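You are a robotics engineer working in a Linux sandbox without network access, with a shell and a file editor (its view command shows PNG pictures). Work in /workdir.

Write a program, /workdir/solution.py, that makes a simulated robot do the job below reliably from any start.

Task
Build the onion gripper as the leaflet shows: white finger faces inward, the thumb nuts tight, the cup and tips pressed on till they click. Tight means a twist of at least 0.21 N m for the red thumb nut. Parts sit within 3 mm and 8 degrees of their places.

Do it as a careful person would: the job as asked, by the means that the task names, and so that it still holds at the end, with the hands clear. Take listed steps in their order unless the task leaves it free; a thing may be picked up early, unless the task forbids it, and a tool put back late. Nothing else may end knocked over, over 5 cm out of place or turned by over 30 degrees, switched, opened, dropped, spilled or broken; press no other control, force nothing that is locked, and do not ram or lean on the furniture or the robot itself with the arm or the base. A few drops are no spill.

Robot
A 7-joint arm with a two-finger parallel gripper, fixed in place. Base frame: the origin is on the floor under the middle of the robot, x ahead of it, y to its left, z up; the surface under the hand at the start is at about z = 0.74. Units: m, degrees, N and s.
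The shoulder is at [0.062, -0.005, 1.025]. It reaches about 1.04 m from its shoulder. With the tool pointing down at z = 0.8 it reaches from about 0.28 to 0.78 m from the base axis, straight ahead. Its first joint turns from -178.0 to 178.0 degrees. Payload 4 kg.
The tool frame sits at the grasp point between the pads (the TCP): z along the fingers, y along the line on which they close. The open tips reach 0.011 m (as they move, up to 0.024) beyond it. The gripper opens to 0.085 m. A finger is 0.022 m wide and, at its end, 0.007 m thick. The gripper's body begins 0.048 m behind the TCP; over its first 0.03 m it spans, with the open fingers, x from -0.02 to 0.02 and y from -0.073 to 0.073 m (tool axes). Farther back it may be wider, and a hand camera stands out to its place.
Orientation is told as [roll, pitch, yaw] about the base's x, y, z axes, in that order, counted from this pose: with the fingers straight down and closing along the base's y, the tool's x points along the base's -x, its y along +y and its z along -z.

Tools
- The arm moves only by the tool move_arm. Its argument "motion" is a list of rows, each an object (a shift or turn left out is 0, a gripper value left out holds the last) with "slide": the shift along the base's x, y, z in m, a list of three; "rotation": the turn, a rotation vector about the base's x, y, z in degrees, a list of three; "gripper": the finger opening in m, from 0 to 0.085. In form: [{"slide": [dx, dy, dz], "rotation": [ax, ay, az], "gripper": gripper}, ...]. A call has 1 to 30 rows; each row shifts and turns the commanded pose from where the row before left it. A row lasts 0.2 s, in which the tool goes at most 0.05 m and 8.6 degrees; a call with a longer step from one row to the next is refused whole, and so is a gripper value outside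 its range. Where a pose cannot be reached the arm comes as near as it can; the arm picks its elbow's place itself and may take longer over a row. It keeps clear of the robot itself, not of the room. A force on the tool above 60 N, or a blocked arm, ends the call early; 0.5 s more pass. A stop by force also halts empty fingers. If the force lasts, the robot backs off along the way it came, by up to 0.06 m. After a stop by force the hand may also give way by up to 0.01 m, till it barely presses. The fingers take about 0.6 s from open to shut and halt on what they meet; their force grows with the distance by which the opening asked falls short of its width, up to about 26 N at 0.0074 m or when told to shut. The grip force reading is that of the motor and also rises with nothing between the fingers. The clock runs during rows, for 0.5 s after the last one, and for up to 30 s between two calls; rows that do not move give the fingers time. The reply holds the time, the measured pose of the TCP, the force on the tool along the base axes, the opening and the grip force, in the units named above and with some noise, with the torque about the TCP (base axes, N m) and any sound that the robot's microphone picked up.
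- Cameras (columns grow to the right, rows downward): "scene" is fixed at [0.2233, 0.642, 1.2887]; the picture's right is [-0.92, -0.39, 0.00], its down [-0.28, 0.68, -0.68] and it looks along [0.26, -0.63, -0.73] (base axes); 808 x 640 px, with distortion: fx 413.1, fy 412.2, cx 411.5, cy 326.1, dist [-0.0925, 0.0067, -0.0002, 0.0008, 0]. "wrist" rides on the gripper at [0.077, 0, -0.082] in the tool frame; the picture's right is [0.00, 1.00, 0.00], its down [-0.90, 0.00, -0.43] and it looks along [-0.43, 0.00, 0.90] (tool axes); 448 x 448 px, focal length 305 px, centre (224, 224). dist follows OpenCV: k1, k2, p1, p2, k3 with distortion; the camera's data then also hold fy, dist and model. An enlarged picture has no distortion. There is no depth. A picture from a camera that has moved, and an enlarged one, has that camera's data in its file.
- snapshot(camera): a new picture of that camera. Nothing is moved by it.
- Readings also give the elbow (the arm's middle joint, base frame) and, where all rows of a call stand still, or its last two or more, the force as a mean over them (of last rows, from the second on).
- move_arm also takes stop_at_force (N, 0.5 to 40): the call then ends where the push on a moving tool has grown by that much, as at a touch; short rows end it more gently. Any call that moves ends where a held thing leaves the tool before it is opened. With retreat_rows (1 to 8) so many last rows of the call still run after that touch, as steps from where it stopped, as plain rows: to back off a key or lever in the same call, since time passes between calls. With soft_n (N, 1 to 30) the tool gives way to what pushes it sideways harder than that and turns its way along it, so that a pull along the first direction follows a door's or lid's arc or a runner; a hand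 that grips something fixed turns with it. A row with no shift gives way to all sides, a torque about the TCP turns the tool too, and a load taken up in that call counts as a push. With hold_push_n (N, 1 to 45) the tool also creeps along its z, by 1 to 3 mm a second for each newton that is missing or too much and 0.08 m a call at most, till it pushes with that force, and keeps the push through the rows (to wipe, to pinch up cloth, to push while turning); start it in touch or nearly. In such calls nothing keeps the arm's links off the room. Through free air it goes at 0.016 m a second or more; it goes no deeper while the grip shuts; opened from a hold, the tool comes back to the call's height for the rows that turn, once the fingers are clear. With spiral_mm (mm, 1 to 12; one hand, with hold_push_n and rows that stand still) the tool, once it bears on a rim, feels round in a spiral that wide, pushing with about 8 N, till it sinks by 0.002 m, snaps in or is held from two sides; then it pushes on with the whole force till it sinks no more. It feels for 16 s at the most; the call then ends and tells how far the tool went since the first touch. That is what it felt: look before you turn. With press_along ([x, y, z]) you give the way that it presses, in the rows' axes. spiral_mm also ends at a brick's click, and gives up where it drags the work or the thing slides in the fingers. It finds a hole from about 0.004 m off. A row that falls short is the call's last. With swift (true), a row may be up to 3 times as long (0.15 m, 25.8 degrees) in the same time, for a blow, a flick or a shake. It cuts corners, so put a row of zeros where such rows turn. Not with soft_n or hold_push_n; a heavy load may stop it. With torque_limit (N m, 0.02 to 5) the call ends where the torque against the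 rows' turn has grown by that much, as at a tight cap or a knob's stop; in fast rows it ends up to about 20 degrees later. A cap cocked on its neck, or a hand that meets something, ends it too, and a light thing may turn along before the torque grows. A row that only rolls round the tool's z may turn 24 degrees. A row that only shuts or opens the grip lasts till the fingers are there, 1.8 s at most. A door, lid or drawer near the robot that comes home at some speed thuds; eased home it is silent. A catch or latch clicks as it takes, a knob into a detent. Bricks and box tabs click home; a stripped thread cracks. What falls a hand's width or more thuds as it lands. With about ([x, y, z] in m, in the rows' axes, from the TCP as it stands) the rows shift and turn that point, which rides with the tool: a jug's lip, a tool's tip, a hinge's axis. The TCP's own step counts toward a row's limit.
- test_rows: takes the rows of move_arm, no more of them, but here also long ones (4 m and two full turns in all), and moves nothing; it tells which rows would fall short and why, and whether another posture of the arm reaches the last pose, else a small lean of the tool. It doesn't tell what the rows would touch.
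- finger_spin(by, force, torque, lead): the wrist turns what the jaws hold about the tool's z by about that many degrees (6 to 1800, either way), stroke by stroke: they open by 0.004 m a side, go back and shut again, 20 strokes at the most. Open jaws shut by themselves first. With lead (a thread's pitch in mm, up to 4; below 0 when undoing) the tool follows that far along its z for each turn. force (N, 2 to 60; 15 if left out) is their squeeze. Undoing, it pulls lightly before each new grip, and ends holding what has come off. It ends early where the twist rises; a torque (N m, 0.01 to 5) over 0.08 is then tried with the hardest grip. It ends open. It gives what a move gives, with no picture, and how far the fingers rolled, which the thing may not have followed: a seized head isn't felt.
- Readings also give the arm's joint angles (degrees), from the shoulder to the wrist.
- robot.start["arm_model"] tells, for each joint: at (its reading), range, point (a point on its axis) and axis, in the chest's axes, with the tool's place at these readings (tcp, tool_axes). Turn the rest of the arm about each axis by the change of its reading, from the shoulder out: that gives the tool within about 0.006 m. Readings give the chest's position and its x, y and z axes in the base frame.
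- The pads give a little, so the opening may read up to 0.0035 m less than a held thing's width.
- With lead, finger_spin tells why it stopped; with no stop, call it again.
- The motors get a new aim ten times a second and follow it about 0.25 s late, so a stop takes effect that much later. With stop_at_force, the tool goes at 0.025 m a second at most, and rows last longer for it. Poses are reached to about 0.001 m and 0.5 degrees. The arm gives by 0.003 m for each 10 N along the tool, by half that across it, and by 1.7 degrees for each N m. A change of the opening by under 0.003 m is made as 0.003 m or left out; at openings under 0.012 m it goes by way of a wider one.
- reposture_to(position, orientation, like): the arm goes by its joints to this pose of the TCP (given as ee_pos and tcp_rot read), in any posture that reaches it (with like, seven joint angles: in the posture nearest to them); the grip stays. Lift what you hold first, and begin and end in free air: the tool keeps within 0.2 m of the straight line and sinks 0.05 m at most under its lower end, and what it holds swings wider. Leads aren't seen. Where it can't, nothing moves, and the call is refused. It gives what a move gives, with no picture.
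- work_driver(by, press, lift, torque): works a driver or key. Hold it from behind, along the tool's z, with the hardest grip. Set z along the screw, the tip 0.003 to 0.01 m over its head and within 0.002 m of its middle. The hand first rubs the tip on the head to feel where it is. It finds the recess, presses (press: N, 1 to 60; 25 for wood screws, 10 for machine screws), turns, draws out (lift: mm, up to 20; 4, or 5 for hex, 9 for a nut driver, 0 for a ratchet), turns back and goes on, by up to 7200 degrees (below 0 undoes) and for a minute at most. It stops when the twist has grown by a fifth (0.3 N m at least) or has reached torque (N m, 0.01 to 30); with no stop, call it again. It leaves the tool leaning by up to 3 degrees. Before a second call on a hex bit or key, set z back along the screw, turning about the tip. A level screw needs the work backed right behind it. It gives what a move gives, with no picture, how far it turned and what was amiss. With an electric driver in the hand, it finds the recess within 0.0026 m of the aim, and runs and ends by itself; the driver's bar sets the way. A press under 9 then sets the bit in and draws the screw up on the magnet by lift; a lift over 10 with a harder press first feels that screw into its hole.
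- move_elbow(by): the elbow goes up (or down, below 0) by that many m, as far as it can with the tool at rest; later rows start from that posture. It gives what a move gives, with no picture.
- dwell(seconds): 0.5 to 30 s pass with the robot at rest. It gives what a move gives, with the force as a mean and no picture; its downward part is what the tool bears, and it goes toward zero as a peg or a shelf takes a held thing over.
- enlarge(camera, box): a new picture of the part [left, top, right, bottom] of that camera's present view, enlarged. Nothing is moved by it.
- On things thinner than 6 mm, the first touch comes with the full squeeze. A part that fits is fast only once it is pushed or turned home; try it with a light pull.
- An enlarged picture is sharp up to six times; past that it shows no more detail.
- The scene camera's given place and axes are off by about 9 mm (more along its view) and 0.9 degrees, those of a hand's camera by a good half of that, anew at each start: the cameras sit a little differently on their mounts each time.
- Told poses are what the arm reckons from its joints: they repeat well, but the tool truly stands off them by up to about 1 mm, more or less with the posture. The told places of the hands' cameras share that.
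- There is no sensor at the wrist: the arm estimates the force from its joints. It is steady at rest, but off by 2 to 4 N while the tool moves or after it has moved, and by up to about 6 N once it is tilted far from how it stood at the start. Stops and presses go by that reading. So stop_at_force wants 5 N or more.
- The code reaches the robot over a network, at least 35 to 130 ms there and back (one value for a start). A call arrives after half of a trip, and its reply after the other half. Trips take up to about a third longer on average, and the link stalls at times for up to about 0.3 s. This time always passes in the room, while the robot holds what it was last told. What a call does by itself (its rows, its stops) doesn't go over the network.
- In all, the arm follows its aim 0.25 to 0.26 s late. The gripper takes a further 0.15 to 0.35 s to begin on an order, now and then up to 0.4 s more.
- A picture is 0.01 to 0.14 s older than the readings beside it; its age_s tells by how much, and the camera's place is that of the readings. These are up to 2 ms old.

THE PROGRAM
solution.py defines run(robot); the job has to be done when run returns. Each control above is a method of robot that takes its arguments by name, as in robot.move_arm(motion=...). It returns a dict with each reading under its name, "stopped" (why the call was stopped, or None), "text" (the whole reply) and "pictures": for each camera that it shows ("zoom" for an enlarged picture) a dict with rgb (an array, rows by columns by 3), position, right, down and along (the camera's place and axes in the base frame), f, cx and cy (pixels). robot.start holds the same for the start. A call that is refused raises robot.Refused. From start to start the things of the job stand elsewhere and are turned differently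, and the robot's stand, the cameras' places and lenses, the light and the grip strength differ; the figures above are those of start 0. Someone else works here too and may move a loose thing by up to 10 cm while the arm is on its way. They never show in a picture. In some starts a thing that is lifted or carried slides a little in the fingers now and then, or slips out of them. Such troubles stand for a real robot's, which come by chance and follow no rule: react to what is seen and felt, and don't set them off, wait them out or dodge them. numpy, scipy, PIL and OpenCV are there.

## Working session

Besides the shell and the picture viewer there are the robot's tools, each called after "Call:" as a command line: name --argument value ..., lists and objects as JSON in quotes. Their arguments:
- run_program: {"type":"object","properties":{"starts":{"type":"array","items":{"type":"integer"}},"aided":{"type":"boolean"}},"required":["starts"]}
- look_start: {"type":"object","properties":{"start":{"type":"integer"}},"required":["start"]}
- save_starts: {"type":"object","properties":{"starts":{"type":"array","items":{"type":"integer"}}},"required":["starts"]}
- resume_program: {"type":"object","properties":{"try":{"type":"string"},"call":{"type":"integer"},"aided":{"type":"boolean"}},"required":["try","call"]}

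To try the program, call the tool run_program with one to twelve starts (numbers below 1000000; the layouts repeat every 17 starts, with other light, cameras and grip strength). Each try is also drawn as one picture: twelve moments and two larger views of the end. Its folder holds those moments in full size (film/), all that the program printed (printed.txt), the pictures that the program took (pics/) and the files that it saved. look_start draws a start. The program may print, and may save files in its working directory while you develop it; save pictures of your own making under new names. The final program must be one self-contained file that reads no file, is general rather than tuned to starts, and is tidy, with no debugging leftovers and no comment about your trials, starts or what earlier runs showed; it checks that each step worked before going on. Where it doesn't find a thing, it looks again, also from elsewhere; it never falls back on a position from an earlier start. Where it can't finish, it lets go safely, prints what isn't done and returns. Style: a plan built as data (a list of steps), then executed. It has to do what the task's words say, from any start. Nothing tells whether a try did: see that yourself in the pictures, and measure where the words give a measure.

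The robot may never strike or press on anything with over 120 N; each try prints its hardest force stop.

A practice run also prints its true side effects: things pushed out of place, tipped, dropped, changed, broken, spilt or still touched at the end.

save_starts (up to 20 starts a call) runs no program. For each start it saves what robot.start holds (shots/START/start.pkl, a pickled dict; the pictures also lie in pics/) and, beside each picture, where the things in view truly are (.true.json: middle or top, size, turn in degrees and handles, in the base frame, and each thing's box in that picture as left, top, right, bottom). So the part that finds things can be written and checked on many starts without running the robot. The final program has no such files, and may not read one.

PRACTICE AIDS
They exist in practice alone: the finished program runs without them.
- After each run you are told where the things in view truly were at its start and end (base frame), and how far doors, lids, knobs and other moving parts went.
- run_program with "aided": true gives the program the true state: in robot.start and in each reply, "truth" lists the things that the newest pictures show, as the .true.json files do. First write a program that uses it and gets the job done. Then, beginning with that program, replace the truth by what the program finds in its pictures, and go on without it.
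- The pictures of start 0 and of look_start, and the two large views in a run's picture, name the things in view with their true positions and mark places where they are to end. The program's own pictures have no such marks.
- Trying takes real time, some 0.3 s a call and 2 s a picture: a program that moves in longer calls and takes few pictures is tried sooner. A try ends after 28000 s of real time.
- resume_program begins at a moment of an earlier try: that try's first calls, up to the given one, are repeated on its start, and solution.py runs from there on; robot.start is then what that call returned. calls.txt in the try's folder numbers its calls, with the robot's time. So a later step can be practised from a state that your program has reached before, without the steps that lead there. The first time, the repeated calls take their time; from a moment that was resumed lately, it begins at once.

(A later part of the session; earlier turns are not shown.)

View /workdir/pics/a.png

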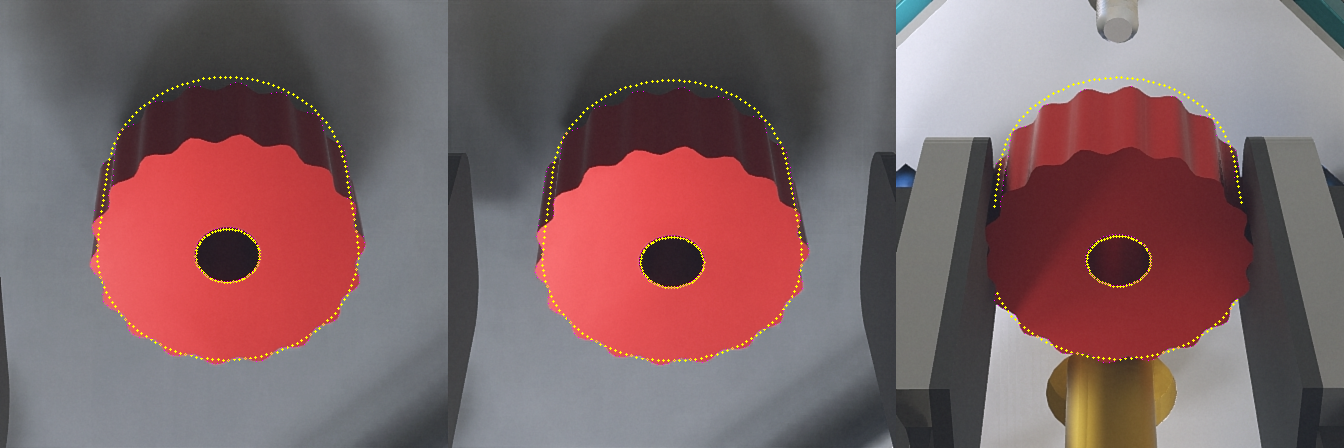

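```bash
cd /workdir; ls; ls dev runs; wc -l dev/*.py; cat dev/a_head.py dev/b_shapes.py
```

```text
__pycache__
dev
lib0.py
m1.py
m2.py
mont.py
pics
runs
shots
solution.py
start0
dev:
__pycache__
a_head.py
b_shapes.py
c_vision.py
cfg.txt
d_seek.py
dbg.py
e_arm.py
f_bench.py
g_grips.py
h_build.py
head.py
m13.pkl
show.py
sol_dev.py
t1.py
t10.py
t11.py
t2.py
t3.py
t4.py
t5.py
t6.py
t7.py
t8.py
t9.py

runs:
002_start13
003_start13
004_start13
005_start13
005_start16
006_start13
006_start3
007_start13
007_start3
008_start13
009_start13
009_start3
010_start3
011_start13
012_start13
012_start3
013_start13
014_start13
015_start13
016_start13
   83 dev/a_head.py
  101 dev/b_shapes.py
  191 dev/c_vision.py
   77 dev/d_seek.py
   76 dev/dbg.py
  170 dev/e_arm.py
  183 dev/f_bench.py
   50 dev/g_grips.py
  203 dev/h_build.py
    7 dev/head.py
   13 dev/show.py
   23 dev/sol_dev.py
   25 dev/t1.py
   15 dev/t10.py
   23 dev/t11.py
   27 dev/t2.py
   34 dev/t3.py
   21 dev/t4.py
    4 dev/t5.py
   15 dev/t6.py
   12 dev/t7.py
   26 dev/t8.py
   20 dev/t9.py
 1399 total
"""Builds the onion gripper from its kit, in the order of the leaflet."""
from copy import copy
from dataclasses import dataclass, field

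import cv2
import numpy as np
from scipy.ndimage import gaussian_filter1d
from scipy.optimize import least_squares
from scipy.spatial.transform import Rotation

MM = 0.001


# ---------------------------------------------------------------- poses

def turn(x=0.0, y=0.0, z=0.0):
    """The matrix of a rotation vector given in degrees."""
    return cv2.Rodrigues(np.radians([x, y, z]))[0]


def frame(position=(0, 0, 0), rotation=None):
    pose = np.eye(4)
    pose[:3, 3] = position
    if rotation is not None:
        pose[:3, :3] = rotation
    return pose


def standing(x, y, z, yaw=0.0):
    return frame((x, y, z), turn(z=yaw))


def shifted(pose, x=0.0, y=0.0, z=0.0):
    return frame((x, y, z)) @ pose


def nudged(pose, step):
    """The pose shifted (mm) and turned (degrees) along its own axes."""
    return pose @ frame(np.asarray(step[:3]) * MM, turn(*step[3:]))


def carry(pose, points):
    return np.asarray(points, float) @ pose[:3, :3].T + pose[:3, 3]


def inverse(pose):
    return frame(-pose[:3, 3] @ pose[:3, :3], pose[:3, :3].T)


def turn_between(a, b):
    return Rotation.from_matrix(b[:3, :3] @ a[:3, :3].T).as_rotvec(degrees=True)


def offset(a, b):
    """The nudge that takes pose a to pose b."""
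    change = inverse(a) @ b
    return np.append(change[:3, 3] / MM, turn_between(np.eye(4), change))


def yaw_of(pose):
    return np.degrees(np.arctan2(pose[1, 0], pose[0, 0]))


def lean_of(pose):
    return np.degrees(np.arccos(np.clip(pose[2, 2], -1, 1)))


def bearing(point):
    return np.degrees(np.arctan2(point[1], point[0]))


def heading(angle):
    return np.array([np.cos(np.radians(angle)), np.sin(np.radians(angle)), 0.0])


def wrap(angle, period=360.0):
    return (angle + period / 2) % period - period / 2


def apart(a, b):
    """The level distance between two poses."""
    return float(np.linalg.norm(a[:2, 3] - b[:2, 3]))


# ---------------------------------------------------------------- the kit (mm)

def circle(radius, z, x=0.0, y=0.0, count=32):
    a = np.linspace(0, 2 * np.pi, count, endpoint=False)
    return np.stack([x + radius * np.cos(a), y + radius * np.sin(a), np.full(count, z)], 1) * MM


def oblong(length, width, z, x=0.0, y=0.0, corner=0.05):
    a = np.radians(np.add.outer([0, 90, 180, 270], np.linspace(0, 90, 5))).ravel()
    sx, sy = np.repeat([1, -1, -1, 1], 5), np.repeat([1, 1, -1, -1], 5)
    return np.stack([x + sx * (length / 2 - corner) + corner * np.cos(a),
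                     y + sy * (width / 2 - corner) + corner * np.sin(a), np.full(20, z)], 1) * MM


def lathe(*profile):
    return np.vstack([circle(radius, z) for radius, z in profile])


def block(length, width, bottom, top, corner):
    return np.vstack([oblong(length, width, z, corner=corner) for z in (bottom, top)])


def fourfold(points):
    return [points @ turn(z=a).T for a in (0, 90, 180, 270)]


@dataclass
class Shape:
    """A part's look: convex solids, the rims of its holes and patches of another colour.

    `rings` (weight, height, inner and outer radius) tell where its colour shows and where it doesn't.
    """
    colour: str
    solids: list
    rings: list
    holes: list = field(default_factory=list)
    patches: list = field(default_factory=list)
    rims: list = field(default_factory=list)
    mirrors: bool = False


@dataclass(eq=False)
class Kind:
    """A kind of part. Lengths are in mm, heights are counted from its foot."""
    name: str
    count: int
    shape: Shape
    height: float
    radius: float                 # of its footprint, round the rectangle `half`
    half: tuple = (0, 0)
    period: float = 0             # it looks the same after a turn by this angle; 0: round
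    width: float = 0              # between the pads
    tips: float = 0               # the height of the fingertips in the grip


PALM = Kind('palm', 1, Shape(
    'teal', [oblong(150, 150, 36, corner=8)], [(0.5, 36, 18, 34), (0.5, 36, 66, 74), (-1, 36, 110, 120)],
    fourfold(oblong(21, 27, 36, x=50)) + [circle(8.5, 36)]), 36, 8, (67, 67), 90)
STEM = Kind('stem', 1, Shape(
    'brass', [lathe((6.5, 0), (7.5, 1), (7.5, 12)), lathe((16, 12), (16, 26)), lathe((8, 26), (8, 54)),
              lathe((5, 54), (5, 60.8), (3.8, 62))],
    [(0.7, 24, 9, 14), (0.3, 54, 0, 6), (-0.7, 20, 22, 26)],
    rims=[circle(16, 26), circle(8, 54), circle(3.8, 62)], mirrors=True), 62, 16, width=16, tips=39)
SLEEVE = Kind('sleeve', 4, Shape(
    'white', [lathe((8, 0.3), (8, 14))], [(1, 14, 4.5, 7), (-0.5, 14, 0, 2.5), (-0.5, 12, 11, 14)],
    patches=[circle(8.2, 14)], rims=[circle(7.6, 14), circle(3.52, 14)], mirrors=True), 14, 8, width=16, tips=3.5)
FINGER = Kind('finger', 4, Shape(
    'blue', [block(25, 19, 0, 12, 1), np.vstack([block(32, 26, 13, 25, 2), block(30, 24, 12, 26, 1)]),
             np.vstack([oblong(21.6, 16.6, 26, corner=2), oblong(19.4, 14.4, 84.5, corner=2),
                        oblong(17.4, 12.4, 85.5, corner=1)]), lathe((5, 85), (5, 92.8), (3.8, 94))],
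    [(0.6, 24, 9, 13), (0.4, 88, 0, 6), (-0.7, 20, 25, 29)],
    patches=[np.vstack([oblong(19, 1, 38, y=-9), oblong(19, 1, 84, y=-8)])]), 94, 3, (13, 10), 180, 20, 62)
PLATE = Kind('plate', 1, Shape(
    'grey', [oblong(150, 150, 6, corner=8)], [(1, 6, 15, 36), (-1, 6, 0, 9)],
    rims=fourfold(oblong(19.6, 24.6, 6, x=50)) + fourfold(circle(3.75, 6, 58, 58)) + [circle(11.75, 6)],
    mirrors=True), 6, 8, (67, 67), 90)
NUT = Kind('nut', 4, Shape(
    'red', [lathe((13.3, 2), (13.3, 16))], [(1, 16, 5, 12), (-0.7, 12, 19, 23)], [circle(3.25, 16)]),
    16, 14, width=28, tips=6)
CUP = Kind('cup', 1, Shape(
    'green', [lathe((14, 0), (14, 9)), lathe((12.5, 10), (16.5, 13.6), (12.5, 17)),
              lathe((12.5, 17.3), (16.5, 20.8), (12.5, 24.3)), lathe((12.5, 23.5), (17.5, 29), (17.5, 29.5))],
    [(1, 27, 0, 14), (-0.7, 22, 23, 27)]), 30, 17.5, width=35, tips=8)
TIP = Kind('tip', 4, Shape(
    'orange', [lathe((11.6, 0), (11.6, 15.5), (10.8, 18.5), (9.2, 21), (5.5, 23), (1, 23.8))],
    [(1, 14, 0, 10), (-0.7, 12, 16, 20)]), 24, 11.6, width=23, tips=6)

STUD = Kind('stud', 4, Shape('grey', [lathe((3, 36), (3, 67.2), (2.2, 68))], []), 68, 3)
KINDS = (STEM, SLEEVE, FINGER, PLATE, NUT, CUP, TIP)
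CORNERS = [(58, 58), (-58, 58), (-58, -58), (58, -58)]

TRAY_FLOOR = 4 * MM               # above the table
RAIL_TOP = 18 * MM


@dataclass(eq=False)
class Thing:
    kind: Kind
    pose: np.ndarray
```

```bash
cd /workdir; cat dev/c_vision.py dev/d_seek.py
```

```text
# ---------------------------------------------------------------- pictures

HUES = {'teal': (182, 17, 0.25), 'blue': (215, 16, 0.40), 'green': (135, 25, 0.28),
        'red': (357, 14, 0.40), 'orange': (27, 13, 0.42), 'brass': (38, 15, 0.40)}
SIDE, HOLE, RIM = range(3)
EDGE_WEIGHT = 0.1                 # neighbouring points of an edge share their errors


def likeness(rgb, colour):
    """How well each pixel has that colour, from 0 to 1."""
    hsv = cv2.cvtColor(np.ascontiguousarray(rgb, np.float32), cv2.COLOR_RGB2HSV)
    hue, saturation, value = hsv[..., 0], hsv[..., 1], hsv[..., 2]
    if colour not in HUES:
        return np.clip((0.42 - saturation) / 0.1, 0, 1) * np.clip((value - 0.25) / 0.1, 0, 1)
    middle, spread, pale = HUES[colour]
    return (np.clip((spread - np.abs(wrap(hue - middle))) / 8 + 0.5, 0, 1)
            * np.clip((saturation - pale) / 0.16 + 0.5, 0, 1) * np.clip((value - 0.1) / 0.06, 0, 1))


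class View:
    """A picture with its camera; `mount` corrects the camera's told pose."""

    def __init__(self, picture, mount=np.eye(4), balance=(1.0, 1.0, 1.0)):
        axes = np.stack([picture['right'], picture['down'], picture['along']], 1)
        self.told = frame(picture['position'], Rotation.from_matrix(axes).as_matrix())
        self.pose = self.told @ mount
        self.f, self.centre = picture['f'], np.array([picture['cx'], picture['cy']])
        rgb = np.asarray(picture['rgb'], np.float32) / 255 * np.float32(balance)
        if picture.get('dist') is not None:
            lens = np.array([[self.f, 0, self.centre[0]], [0, picture.get('fy', self.f), self.centre[1]], [0, 0, 1]])
            rgb = cv2.undistort(rgb, lens, np.asarray(picture['dist'], float))
        self.rgb = rgb
        self.size = np.array(rgb.shape[1::-1])
        self.open = np.pad(np.ones(self.size[::-1] - 10, np.uint8), 5)

    def behind(self, solids):
        """This view without what the solids hide."""
        view = copy(self)
        view.open = self.open.copy()
        for solid in solids:
            corners = cv2.convexHull(np.clip(self.project(solid), -5000, 5000).astype(np.int32))
            cv2.fillConvexPoly(view.open, corners, 0)
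            cv2.polylines(view.open, [corners], True, 0, 6)
        return view

    def shows(self, pixels):
        column, row = np.clip(pixels, 0, self.size - 1).astype(int).T
        return self.open[row, column] > 0

    def project(self, points, pose=None):
        local = carry(inverse(self.pose if pose is None else pose), points)
        return self.f * local[..., :2] / np.maximum(local[..., 2:], 1e-3) + self.centre

    def on_level(self, pixel, z):
        ray = self.pose[:3, :3] @ np.append((np.asarray(pixel) - self.centre) / self.f, 1)
        return self.pose[:3, 3] + ray * (z - self.pose[2, 3]) / min(ray[2], -1e-3)

    def pixels_per_mm(self, point):
        return self.f * MM / max(carry(inverse(self.pose), point)[2], 0.02)

    def inside(self, pixels, margin=0):
        return np.all((pixels > margin) & (pixels < self.size - margin), axis=-1)

    def sample(self, pixels, image=None):
        grid = (np.asarray(pixels) - 0.5).astype(np.float32)
        return cv2.remap(self.rgb if image is None else image, grid[..., 0], grid[..., 1], cv2.INTER_LINEAR)


def depth_in(polygon, pixels):
    """How far each pixel lies within a convex polygon (below 0: outside)."""
    sides = np.diff(polygon, axis=0, append=polygon[:1])
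    inward = sides[:, ::-1] * [-1, 1] / (np.hypot(*sides.T)[:, None] + 1e-9)
    return (pixels @ inward.T - np.sum(inward * polygon, 1)).min(1)


def hull_of(view, pose, points):
    pixels = view.project(carry(pose, points))
    order = cv2.convexHull(pixels.astype(np.float32), returnPoints=False).ravel()
    return points[order], pixels[order]


def outline(view, shape, pose):
    """Points on the part's visible edges, their outward normals in the picture, and the sort of each edge."""
    solids = [hull_of(view, pose, solid) for solid in shape.solids]
    loops = ([(SIDE, *solid) for solid in solids] + [(HOLE, *hull_of(view, pose, hole)) for hole in shape.holes]
             + [(RIM, *hull_of(view, pose, rim)) for rim in shape.rims])
    patches = [hull_of(view, pose, patch)[1] for patch in shape.patches]
    found = []
    for k, (sort, corners, pixels) in enumerate(loops):
        following = np.arange(1, len(pixels) + 1) % len(pixels)
        sides = pixels[following] - pixels
        lengths = np.hypot(*sides.T) + 1e-9
        ends = np.cumsum(lengths)
        count = int(min(max(ends[-1] / 3, 12), 160))
        along = (np.arange(count) + 0.5) * ends[-1] / count
        side = np.searchsorted(ends, along)
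        points = corners[side] + (1 - (ends[side] - along) / lengths[side])[:, None] * (corners[following] - corners)[side]
        at = view.project(carry(pose, points))
        normals = sides[side, ::-1] * [1, -1] / lengths[side, None] * (-1 if sort == HOLE else 1)
        keep = view.shows(at)
        for j, (others, other) in enumerate(solids):
            if (sort == SIDE and j != k) or (sort == RIM and others[:, 2].max() > corners[0, 2] + 1e-4):
                keep &= depth_in(other, at) < -1
        for patch in patches if sort == SIDE else ():
            keep &= depth_in(patch, at) < -3
        found.append((points[keep], normals[keep], np.full(keep.sum(), sort)))
    return [np.concatenate(column) for column in zip(*found)]


def find_edges(view, shape, pose, reach):
    """The picture's edges within `reach` mm of the outline: model points, normals, pixels, points tried."""
    points, normals, sort = outline(view, shape, pose)
    if not len(points):
        return points, normals, normals, 0
    at, sort = view.project(carry(pose, points)), sort[:, None]
    span = max(2.0, reach * view.pixels_per_mm(pose[:3, 3]))
    steps = np.arange(-np.ceil(span) - 4, np.ceil(span) + 4.1, 0.5)
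    line = at[:, None] + steps[:, None] * normals[:, None]
    across = normals[:, None, ::-1] * [1, -1]
    profile = sum(view.sample(line + k * across) for k in (-1, 0, 1)) / 3
    slope = gaussian_filter1d(profile, 1.8, axis=1, order=1)
    strength, gate = np.linalg.norm(slope, axis=2), 1.0
    if not shape.mirrors:
        like = likeness(profile, shape.colour)
        darkening = np.maximum(-slope.mean(2), 0) * 1.7
        strength = np.where(sort == HOLE, darkening, strength)
        gate = np.roll(like, 7, 1) * np.where(sort == SIDE, 1 - np.roll(like, -7, 1), 1)
    peak = (strength >= np.roll(strength, 1, 1)) & (strength > np.roll(strength, -1, 1))
    score = strength * gate * peak * (np.abs(steps) <= span) * view.inside(line, 2)
    best = np.clip((score * (1 - 0.4 * np.abs(steps) / span)).argmax(1), 1, len(steps) - 2)
    rows = np.arange(len(at))
    before, top, after = (strength[rows, best + k] for k in (-1, 0, 1))
    shift = steps[best] + 0.25 * np.clip((before - after) / (before - 2 * top + after - 1e-9), -1, 1)
    good = score[rows, best] > 0.006
    return points[good], normals[good], (at + shift[:, None] * normals)[good], len(at)


def misfit(view, edges, pose, camera=None):
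    """How far (mm) each found edge lies from the outline of the part at that pose."""
    points, normals, pixels, _ = edges
    gap = np.sum((view.project(carry(pose, points), camera) - pixels) * normals, 1)
    return gap / view.pixels_per_mm(pose[:3, 3])


def misfit_slopes(view, edges, pose):
    """How the misfit changes as the part is nudged."""
    points, normals, _, _ = edges
    relative = inverse(view.pose) @ pose
    local = carry(relative, points)
    pull = np.column_stack([normals, -np.sum(normals * local[:, :2], 1) / local[:, 2]]) * view.f / local[:, 2:]
    pull = pull @ relative[:3, :3] / view.pixels_per_mm(pose[:3, 3])
    return np.hstack([pull * MM, np.radians(np.cross(points, pull))])


def soften(residuals, scale):
    """Residuals reshaped so that their squares follow a Cauchy loss."""
    return np.sign(residuals) * np.sqrt(np.log1p((residuals / scale) ** 2))


def solve_pose(sights, guess, freedom, scale=0.25, start=None):
    """The pose that best fits the edges found in some views.

    `freedom` tells how far each of the pose's six values may plausibly be off; 0 holds it fixed.
    """
    freedom = np.asarray(freedom, float)
    free = freedom > 0
    values = offset(guess, guess if start is None else start) * free
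    for _ in range(8):
        pose = nudged(guess, values)
        gaps = np.concatenate([misfit(view, edges, pose) for view, edges in sights])
        slopes = np.vstack([misfit_slopes(view, edges, pose) for view, edges in sights])[:, free]
        weighted = slopes.T * EDGE_WEIGHT / (scale ** 2 + gaps ** 2)
        step = np.linalg.solve(weighted @ slopes + np.diag(freedom[free] ** -2),
                               weighted @ gaps + values[free] / freedom[free] ** 2)
        values[free] -= step
        if np.abs(step).max() < 0.02:
            break
    return nudged(guess, values)


def fit(view, shape, guess, freedom, reaches=(3.0, 1.5, 0.8)):
    """Fits a pose to the picture's edges; returns it with the share of the outline that agrees."""
    pose = guess
    for reach in reaches:
        edges = find_edges(view, shape, pose, reach)
        if len(edges[0]) < 12:
            return guess, 0.0
        pose = solve_pose([(view, edges)], guess, freedom, reach / 3, pose)
    near = max(0.5, 1 / view.pixels_per_mm(pose[:3, 3]))
    return pose, np.sum(np.abs(misfit(view, edges, pose)) < near) / edges[3]

# ---------------------------------------------------------------- finding parts

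def evidence(view, colour):
    """A picture that is high where the colour shows; for white and grey, the brightness."""
    if colour in HUES:
        return likeness(view.rgb, colour)
    bright = view.rgb.mean(2) / np.percentile(view.rgb.mean(2), 90)
    return (bright * (0.3 + 0.7 * likeness(view.rgb, colour))).astype(np.float32)


def likely_places(view, kind, level, centre, radius):
    """The places on that level, near the centre, where the part's colour pattern shows; the best first."""
    cell = {PALM: 3.0, PLATE: 3.0, SLEEVE: 1.25}.get(kind, 2.0)
    count = int((radius / MM + kind.shape.rings[-1][3]) / cell)
    lens = np.array([[view.f, 0, view.centre[0] - 0.5], [0, view.f, view.centre[1] - 0.5], [0, 0, 1]])
    corner = np.asarray(centre) - count * cell * MM

    def from_above(image, height):
        grid = np.array([[cell * MM, 0, corner[0]], [0, cell * MM, corner[1]], [0, 0, level + height * MM], [0, 0, 1]])
        return cv2.warpPerspective(image, lens @ inverse(view.pose)[:3] @ grid, (2 * count + 1,) * 2,
                                   flags=cv2.INTER_LINEAR | cv2.WARP_INVERSE_MAP)

    image, score = evidence(view, kind.shape.colour), 0
    for weight, height, inner, outer in kind.shape.rings:
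        span = np.arange(-int(outer / cell), int(outer / cell) + 1) * cell
        ring = np.hypot(*np.meshgrid(span, span))
        ring = ((ring >= inner) & (ring <= outer)).astype(np.float32)
        score = score + weight * cv2.filter2D(from_above(image, height), -1, ring / ring.sum())
    score = cv2.GaussianBlur(score, (0, 0), 1.5 / cell) * from_above(view.open, kind.height / 2)
    peaks = score == cv2.dilate(score, np.ones((int(15 / cell) | 1,) * 2, np.uint8))
    rows, columns = np.nonzero(peaks & (score > (0.4 if kind.shape.colour in HUES else 0.1)))
    places = (corner + np.column_stack([columns, rows]) * cell * MM)[np.argsort(-score[rows, columns])]
    return places[np.linalg.norm(places - centre, axis=1) < radius][:kind.count + 6]


def square_yaw(view, kind, place):
    """The yaw of the palm or the plate, from the four openings round its middle."""
    angles = np.radians(np.arange(0, 360, 3))
    ring = np.stack([circle(radius, kind.height, count=120) for radius in (46, 50, 54)])
    values = view.sample(view.project(carry(place, ring)), evidence(view, kind.shape.colour)).mean(0)
    return np.degrees(np.angle(-np.sum(values * np.exp(4j * angles)))) / 4


def face_shows(view, pose):
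    """Above 0 if the picture bears out the finger's white face at its -y side, below 0 if at the other."""
    grid = np.stack([[(x, 0, z) for x in (-6, -3, 0, 3, 6)] for z in (48, 55, 62, 69, 76)]).astype(float)
    ray = carry(inverse(pose), view.pose[:3, 3]) - [0, 0, 0.06]
    side = np.sign(ray[1])
    pixels = view.project(carry(pose, (grid + [0, side * 8.5, 0]) * MM))
    blue = likeness(view.sample(pixels), 'blue').mean()
    return side * (2 * blue - 1) * abs(ray[1]) / np.linalg.norm(ray)


def face_forward(views, pose):
    """The finger's pose, turned round if its white face is at the other side."""
    return pose if sum(face_shows(view, pose) for view in views) >= 0 else nudged(pose, [0, 0, 0, 0, 0, 180])


def seek(view, kind, level, centre, radius):
    """All parts of a kind that stand on about that level, near the centre."""
    found = []
    freedom = [8, 8, 1, 0, 0, 15 if kind.period else 0]
    for x, y in likely_places(view, kind, level, centre, radius):
        place = standing(x, y, level)
        if any(apart(place, thing.pose) < (2 * kind.radius + kind.half[1]) * MM for thing in found):
            continue
        yaws = {0: [0], 180: range(0, 180, 30)}.get(kind.period) or [square_yaw(view, kind, place)]
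        fits = [fit(view, kind.shape, standing(x, y, level, yaw), freedom, (5, 2.5, 1.5)) for yaw in yaws]
        pose, agreement = max(fits, key=lambda result: result[1])
        if kind is FINGER:
            pose, agreement = fit(view, kind.shape, face_forward([view], pose), freedom, (2, 1.2))
        if agreement > 0.6:
            found.append(Thing(kind, pose))
            found[-1].q = agreement
    return found
```

```bash
cd /workdir; cat dev/e_arm.py dev/f_bench.py
```

```text
# ---------------------------------------------------------------- the arm

FINGERS_DOWN = np.diag([-1.0, 1.0, -1.0])
CAMERA = frame((0.077, 0, -0.082), np.array([[0, -0.903, -0.43], [1, 0, 0], [0, -0.43, 0.903]]))
CAMERA_LEAN = 25.5                # the tool's lean at which its camera looks straight down
SHOULDER = np.array([0.06, 0, 1.025])
WRIST_TO_TCP = 0.3095
WIDE_OPEN = 0.085


class Setback(Exception):
    """A step did not work as meant."""


def hand(position, yaw, lean=0.0):
    """A tool pose. At yaw 0 the camera is at the -x side; `lean` points the fingers towards that side."""
    return frame(position, turn(z=yaw) @ turn(y=lean) @ FINGERS_DOWN)


def hand_yaw(tool):
    return bearing(tool[:3, 1]) - 90


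def wrist_of(tool):
    return tool[:3, 3] - WRIST_TO_TCP * tool[:3, 2] - SHOULDER


def winding(tool):
    """The tool's yaw against the arm's direction; the last joint's ends lie near 0 and 360."""
    return (hand_yaw(tool) - bearing(wrist_of(tool))) % 360


def reachable(tool):
    return 0.28 < np.linalg.norm(wrist_of(tool)) < 0.716 and 25 < winding(tool) < 335


def tip_reach(opening):
    """How far the fingertips stand out beyond the TCP; they swing on an arc."""
    return np.sqrt(0.0575 ** 2 - (opening / 2 - 0.0055) ** 2) - 0.0333


def gripper_solids(opening):
    """The hand as convex solids in the tool frame: the eight of the fingers, then body, camera and box."""
    gap, tip = opening / 2 / MM, tip_reach(opening) / MM
    knuckle = 63 + 10 * opening / WIDE_OPEN

    def prism(half_width, corners):
        return np.array([(x, y, z) for x in (-half_width, half_width) for y, z in corners]) * MM

    def box(xs, ys, zs):
        return np.array([(x, y, z) for x in xs for y in ys for z in zs]) * MM

    finger = [box((-11, 11), (gap, gap + 7), (tip - 38, tip)),
              box((-9, 9), (gap + 7, gap + 14), (tip - 42, tip - 4)),
              prism(19.5, [(gap + 2, tip - 38), (gap + 13, tip - 38), (gap + 15, tip - 46), (20, -78), (6, -78)]),
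              prism(14, [(gap + 14, tip - 42), (gap + 29, tip - 44), (gap + 33, tip - 50),
                         (knuckle, -66), (knuckle, -88), (gap + 14, -60)])]
    return (finger + [solid * [1, -1, 1] for solid in finger]
            + [box((-20, 20), (-35, 35), (-85, -48)), box((60, 106), (-17, 17), (-120, -74)),
               box((-76, -38), (-19, 19), (-125, -76))])


def between(a, b, share):
    rotation = Rotation.from_matrix(b[:3, :3] @ a[:3, :3].T).as_rotvec() * share
    return frame(a[:3, 3] + share * (b[:3, 3] - a[:3, 3]), Rotation.from_rotvec(rotation).as_matrix() @ a[:3, :3])


def straight(a, b, step=0.035):
    """Poses from a (left out) to b, a row apart."""
    count = int(max(np.linalg.norm(b[:3, 3] - a[:3, 3]) / step, np.linalg.norm(turn_between(a, b)) / 8)) + 1
    return [between(a, b, (k + 1) / count) for k in range(count)]


class Arm:
    """Moves the tool. `tool` is its measured pose, `aim` the commanded one."""

    def __init__(self, robot):
        self.robot = robot
        self.read(robot.start)
        self.aim = self.tool.copy()

    def read(self, reply):
        self.reply = reply
        rotation = Rotation.from_euler('xyz', reply['tcp_rot'], degrees=True).as_matrix()
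        self.tool = frame(reply['ee_pos'], rotation @ FINGERS_DOWN)
        self.opening = reply['grip_width']
        self.force = np.array(reply['contact_force'], float)
        self.stopped = reply['stopped']

    def command(self, rows, **options):
        """Runs rows; tells whether they ran to their end."""
        self.read(self.robot.move_arm(motion=rows, **options))
        return not self.stopped

    def follow(self, poses, opening=None, **options):
        """Goes through the poses, a row each; tells whether it got to the last."""
        for first in range(0, len(poses), 30):
            rows = []
            for pose in poses[first:first + 30]:
                rows.append({'slide': (pose[:3, 3] - self.aim[:3, 3]).tolist(),
                             'rotation': turn_between(self.aim, pose).tolist()})
                self.aim = pose
            if opening is not None:
                rows[0]['gripper'] = float(opening)
            done = self.command(rows, **options)
            astray = np.linalg.norm(self.aim[:3, 3] - self.tool[:3, 3]) > 0.004
            self.aim = between(self.aim, self.tool, 1.0 if astray or not done else 0.3)
            if not done:
                return False
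        return True

    def move(self, pose, step=0.035, **options):
        return self.follow(straight(self.aim, pose, step), **options)

    def must_follow(self, poses, **options):
        if not self.follow(poses, **options):
            raise Setback('the arm stopped: %s' % self.stopped)

    def settle(self, pose, within=0.45 * MM):
        """Moves to the pose and corrects what the joints' friction leaves over."""
        self.must_follow(straight(self.aim, pose, 0.012))
        for _ in range(4):
            miss, twist = pose[:3, 3] - self.tool[:3, 3], turn_between(self.tool, pose)
            if np.linalg.norm(miss * [1, 1, 0.5]) < within and np.linalg.norm(twist) < 0.5:
                break
            self.command([{'slide': (0.5 * miss).tolist(), 'rotation': (0.5 * twist).tolist()}])
        self.aim = between(pose, self.tool, 0.3)

    def swing(self, a, b):
        """Poses from a to b round the shoulder, turning the way that the last joint allows."""
        joint = self.reply['joint angles'][6] + 180
        start = joint + wrap(winding(a) - joint)
        round_by = wrap(bearing(wrist_of(b)) - bearing(wrist_of(a)))
        turn_by = winding(b) - start + round_by
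        level_b = frame(b[:3, 3], turn(z=-turn_by) @ b[:3, :3])
        radii = [np.linalg.norm(wrist_of(pose)[:2]) for pose in (a, b)]
        count = int(max(np.linalg.norm(b[:3, 3] - a[:3, 3]) / 0.033,
                        np.hypot(turn_by, np.linalg.norm(turn_between(a, level_b))) / 8)) + 1
        poses = []
        for share in np.arange(1, count + 1) / count:
            pose = between(a, level_b, share)
            pose[:3, :3] = turn(z=share * turn_by) @ pose[:3, :3]
            wrist = (radii[0] + share * (radii[1] - radii[0])) * heading(bearing(wrist_of(a)) + share * round_by)
            pose[:2, 3] += (wrist - wrist_of(pose))[:2]
            poses += straight(poses[-1] if poses else a, pose, 0.048)
        return poses

    def travel(self, pose, height, opening=None):
        """Goes up to the height, over, and down to the pose."""
        def raised(low):
            return shifted(low, z=max(0.0, height - low[2, 3]))

        a, b = raised(self.aim), raised(pose)
        up = straight(self.aim, a, 0.025) if a[2, 3] > self.aim[2, 3] else []
        down = straight(b, pose, 0.025) if b[2, 3] > pose[2, 3] else []
        if opening is not None and up:
            self.must_follow(up)
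            up = []
        self.must_follow(up + self.swing(a, b) + down, opening=opening)

    def feel_in(self, push, width):
        """Presses down and feels round in a spiral (mm) for the way in."""
        self.command([{}] * 3, hold_push_n=push, spiral_mm=width, press_along=[0, 0, -1])
        self.aim = self.tool.copy()

    def grip(self, opening):
        self.command([{'gripper': float(np.clip(opening, 0, WIDE_OPEN))}])
        return self.opening


# ---------------------------------------------------------------- what is known of the bench

class Bench:
    """Looks at the bench with the hand's camera and keeps what it has found."""

    def __init__(self, robot, arm):
        self.robot, self.arm = robot, arm
        self.mount, self.balance = np.eye(4), np.ones(3)
        self.table = 0.74
        self.palm = None
        self.loose = []               # parts still to be fitted
        self.fitted = []              # parts on the palm, with poses in its frame

    def clear_height(self):
        """The TCP's height at which the fingertips pass over everything."""
        return self.table + 0.175

    def snapshot(self):
        picture = self.robot.snapshot(camera='wrist')['pictures']['wrist']
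        return View(picture, self.mount, self.balance).behind(self.hand_screens())

    def close_up(self, kind, pose, margin=8):
        """An enlarged view of a part that is expected at the pose."""
        local = carry(inverse(self.arm.tool @ CAMERA @ self.mount) @ pose, np.vstack(kind.shape.solids))
        pixels = 305 * local[:, :2] / local[:, 2:] + 224
        low, high = pixels.min(0), pixels.max(0)
        half = np.clip((high - low).max() / 2 + margin * MM * 305 / local[:, 2].min(), 38, 224)
        middle = np.clip((low + high) / 2, half, 448 - half)
        box = [int(v) for v in (*(middle - half), *(middle + half))]
        picture = self.robot.enlarge(camera='wrist', box=box)['pictures']['zoom']
        return View(picture, self.mount, self.balance).behind(self.hand_screens())

    def assembly(self):
        return [Thing(thing.kind, self.palm @ thing.pose) for thing in self.fitted]

    def obstacles(self, with_palm=True):
        studs = [Thing(STUD, self.palm @ standing(x * MM, y * MM, 0)) for x, y in CORNERS]
        return self.loose + self.assembly() + ([Thing(PALM, self.palm)] + studs if with_palm else [])

    def highest(self):
        """The height of the tallest thing on the bench."""
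        return max([self.table + TRAY_FLOOR + FINGER.height * MM]
                   + [thing.pose[2, 3] + thing.kind.height * MM for thing in self.assembly()])

    def hand_screens(self):
        """The gripper's fingers where they are now; they hide a part of each view."""
        return [carry(self.arm.tool, solid) for solid in gripper_solids(self.arm.opening)[:8]]

    def screens(self, pose):
        """The tall parts that may hide something at the pose."""
        eye = (self.arm.tool @ CAMERA)[:2, 3]
        return [carry(thing.pose, solid) for thing in self.loose + self.assembly() for solid in thing.kind.shape.solids
                if thing.kind in (FINGER, STEM) and apart(thing.pose, pose) > 0.01
                and np.linalg.norm(thing.pose[:2, 3] - eye) < np.linalg.norm(pose[:2, 3] - eye) + 0.01]

    def missing(self, kind):
        return kind.count - sum(thing.kind is kind for thing in self.fitted)

    def refresh(self, view, centre, radius):
        """Brings the list of the loose parts near the centre up to date."""
        def in_plain_view(thing):
            pixels = view.project(carry(thing.pose, np.vstack(thing.kind.shape.solids)))
            return np.linalg.norm(thing.pose[:2, 3] - centre) < radius - 0.005 and view.shows(pixels).all()

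        for kind in KINDS:
            if not self.missing(kind):
                continue
            level = self.table + (RAIL_TOP if kind is PLATE else TRAY_FLOOR)
            found = [thing for thing in seek(view, kind, level, centre, radius)
                     if np.abs(carry(inverse(self.palm), thing.pose[:3, 3])[:2]).max() > 0.08]
            self.loose = found + [old for old in self.loose if old.kind is not kind or not (
                in_plain_view(old) or any(apart(old.pose, new.pose) < 0.015 for new in found))]

    def find(self, kind):
        """The loose parts of a kind; looks for them if none is known."""
        def known():
            return [thing for thing in self.loose if thing.kind is kind]

        if not known():
            level = self.table + TRAY_FLOOR
            for place in self.hints(kind, level) + self.sweep():
                self.refresh(self.look_down(place), place, 0.22)
                note('looked for', kind.name, np.round(place, 3), [(t.kind.name, np.round(t.pose[:2, 3], 3).tolist()) for t in self.loose])
                if known():
                    break
            else:
                raise Setback('no %s was found' % kind.name)
        return known()

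    def track_palm(self, screens):
        """Brings the palm's pose up to date from where the hand is; returns by how much it changed."""
        fitted = [carry(thing.pose, solid) for thing in self.assembly() for solid in thing.kind.shape.solids]
        view = self.snapshot().behind(screens + fitted)
        pose, agreement = fit(view, PALM.shape, self.palm, [5, 5, 1, 0, 0, 3], (4, 2, 1))
        note('palm', np.round((pose[:3, 3] - self.palm[:3, 3]) / MM, 2), round(yaw_of(pose) - yaw_of(self.palm), 2), round(agreement, 2))
        if agreement < 0.5:
            raise Setback('the palm is not where it was')
        change, self.palm = apart(pose, self.palm), pose
        return change

    def look_down(self, point, height=0.3):
        """A view from straight above the point, or from as near to that as the arm reaches."""
        direction = bearing(np.append(point[:2], 0) - SHOULDER)
        for back in np.arange(0.03, 0.4, 0.02):
            tool = hand((0, 0, 0), direction + 180, CAMERA_LEAN)
            eye = np.append(point[:2], self.table + height) - back * heading(direction)
            tool[:3, 3] = eye - (tool @ CAMERA)[:3, 3]
            if np.linalg.norm(wrist_of(tool)) < 0.71:
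                break
        self.arm.travel(tool, self.clear_height(), WIDE_OPEN)
        return self.snapshot()

    def hints(self, kind, level):
        """Places where the scene camera shows something like that part."""
        view = View(self.robot.snapshot(camera='scene')['pictures']['scene'])
        places = likely_places(view, kind, level, (0.3, 0), 0.7)
        return [place for place in places if 0.3 < np.linalg.norm(place) < 1.0 and place[0] > 0][:kind.count + 1]

    def sweep(self):
        """Places to look from that cover the bench, the nearest to the palm first."""
        places = [radius * heading(angle)[:2] for radius in (0.5, 0.75) for angle in range(-75, 76, 25)]
        middle = self.arm.tool if self.palm is None else self.palm
        return sorted(places, key=lambda place: np.linalg.norm(place - middle[:2, 3]))

    def find_palm(self):
        for place in self.hints(PALM, self.table) + self.sweep():
            for _ in range(2):
                view = self.look_down(place, 0.32)
                pale = view.rgb[(likeness(view.rgb, 'white') > 0.9)
                                & (view.rgb.mean(2) > np.percentile(view.rgb.mean(2), 80))]
                if len(pale):
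                    self.balance = self.balance * pale.mean() / pale.mean(0)
                spots = likely_places(view, PALM, self.table, place, 0.22)
                if not len(spots):
                    break
                guess = standing(*spots[0], self.table, square_yaw(view, PALM, standing(*spots[0], self.table)))
                pose, agreement = fit(view, PALM.shape, guess, [10, 10, 20, 1, 1, 5], (8, 4, 2, 1))
                if agreement > 0.7:
                    self.palm = standing(*pose[:3, 3], yaw_of(pose))
                    return
                place = spots[0]
        raise Setback('the palm was not found')

    def calibrate(self):
        """Finds how the camera sits on the hand, from views of the palm, and the table's height, by a touch."""
        direction = bearing(self.palm[:3, 3] - SHOULDER)
        sights = []
        for wind, lean, distance, aside in ((180, 0, 0.21, 0.06), (180, 0, 0.21, -0.06), (90, 0, 0.3, 0),
                                            (90, 0, 0.19, 0), (270, 0, 0.21, -0.05), (270, 0, 0.21, 0.05)):
            tool = hand((0, 0, 0), direction + wind, lean)
            target = carry(tool @ CAMERA, [aside, -0.25 * distance, distance])
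            tool[:3, 3] = carry(self.palm, [0, 0, PALM.height * MM]) - target
            while np.linalg.norm(wrist_of(tool)) > 0.71:
                tool = shifted(tool, *(-0.01 * heading(direction)))
            self.arm.travel(tool, self.table + 0.145)
            view = self.snapshot()
            pose, agreement = fit(view, PALM.shape, self.palm, [20, 20, 20, 2, 2, 3], (9, 5, 2.5, 1.2))
            if agreement > 0.6:
                sights.append((view, find_edges(view, PALM.shape, pose, 1.0)))
        if len(sights) < 4:
            raise Setback('the palm was not seen well enough to check the camera')
        self.solve_mount(sights)
        spot = min(carry(self.palm, fourfold(np.array([28, 28, PALM.height]) * MM)), key=np.linalg.norm)
        above = hand(spot + [0, 0, tip_reach(0) + 0.016], direction + 180)
        self.arm.travel(above, self.table + 0.13, 0.0)
        if self.arm.move(shifted(above, z=-0.04), 0.002, stop_at_force=7):
            raise Setback('the palm was not felt')
        self.table = self.palm[2, 3] = self.arm.tool[2, 3] - tip_reach(0) - PALM.height * MM
        self.arm.move(shifted(above, z=0.04))
        self.solve_mount(sights)

    def solve_mount(self, sights):
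        def poses(values):
            return nudged(np.eye(4), values[:6]), nudged(self.palm, [*values[6:8], 0, 0, 0, values[8]])

        def residuals(values):
            mount, palm = poses(values)
            gaps = [soften(misfit(view, edges, palm, view.told @ mount), 0.4) for view, edges in sights]
            return np.concatenate(gaps + [values / [2, 2, 2, 0.3, 0.3, 0.3, 30, 30, 10]])

        self.mount, self.palm = poses(least_squares(residuals, np.zeros(9), x_scale=1.0).x)
```

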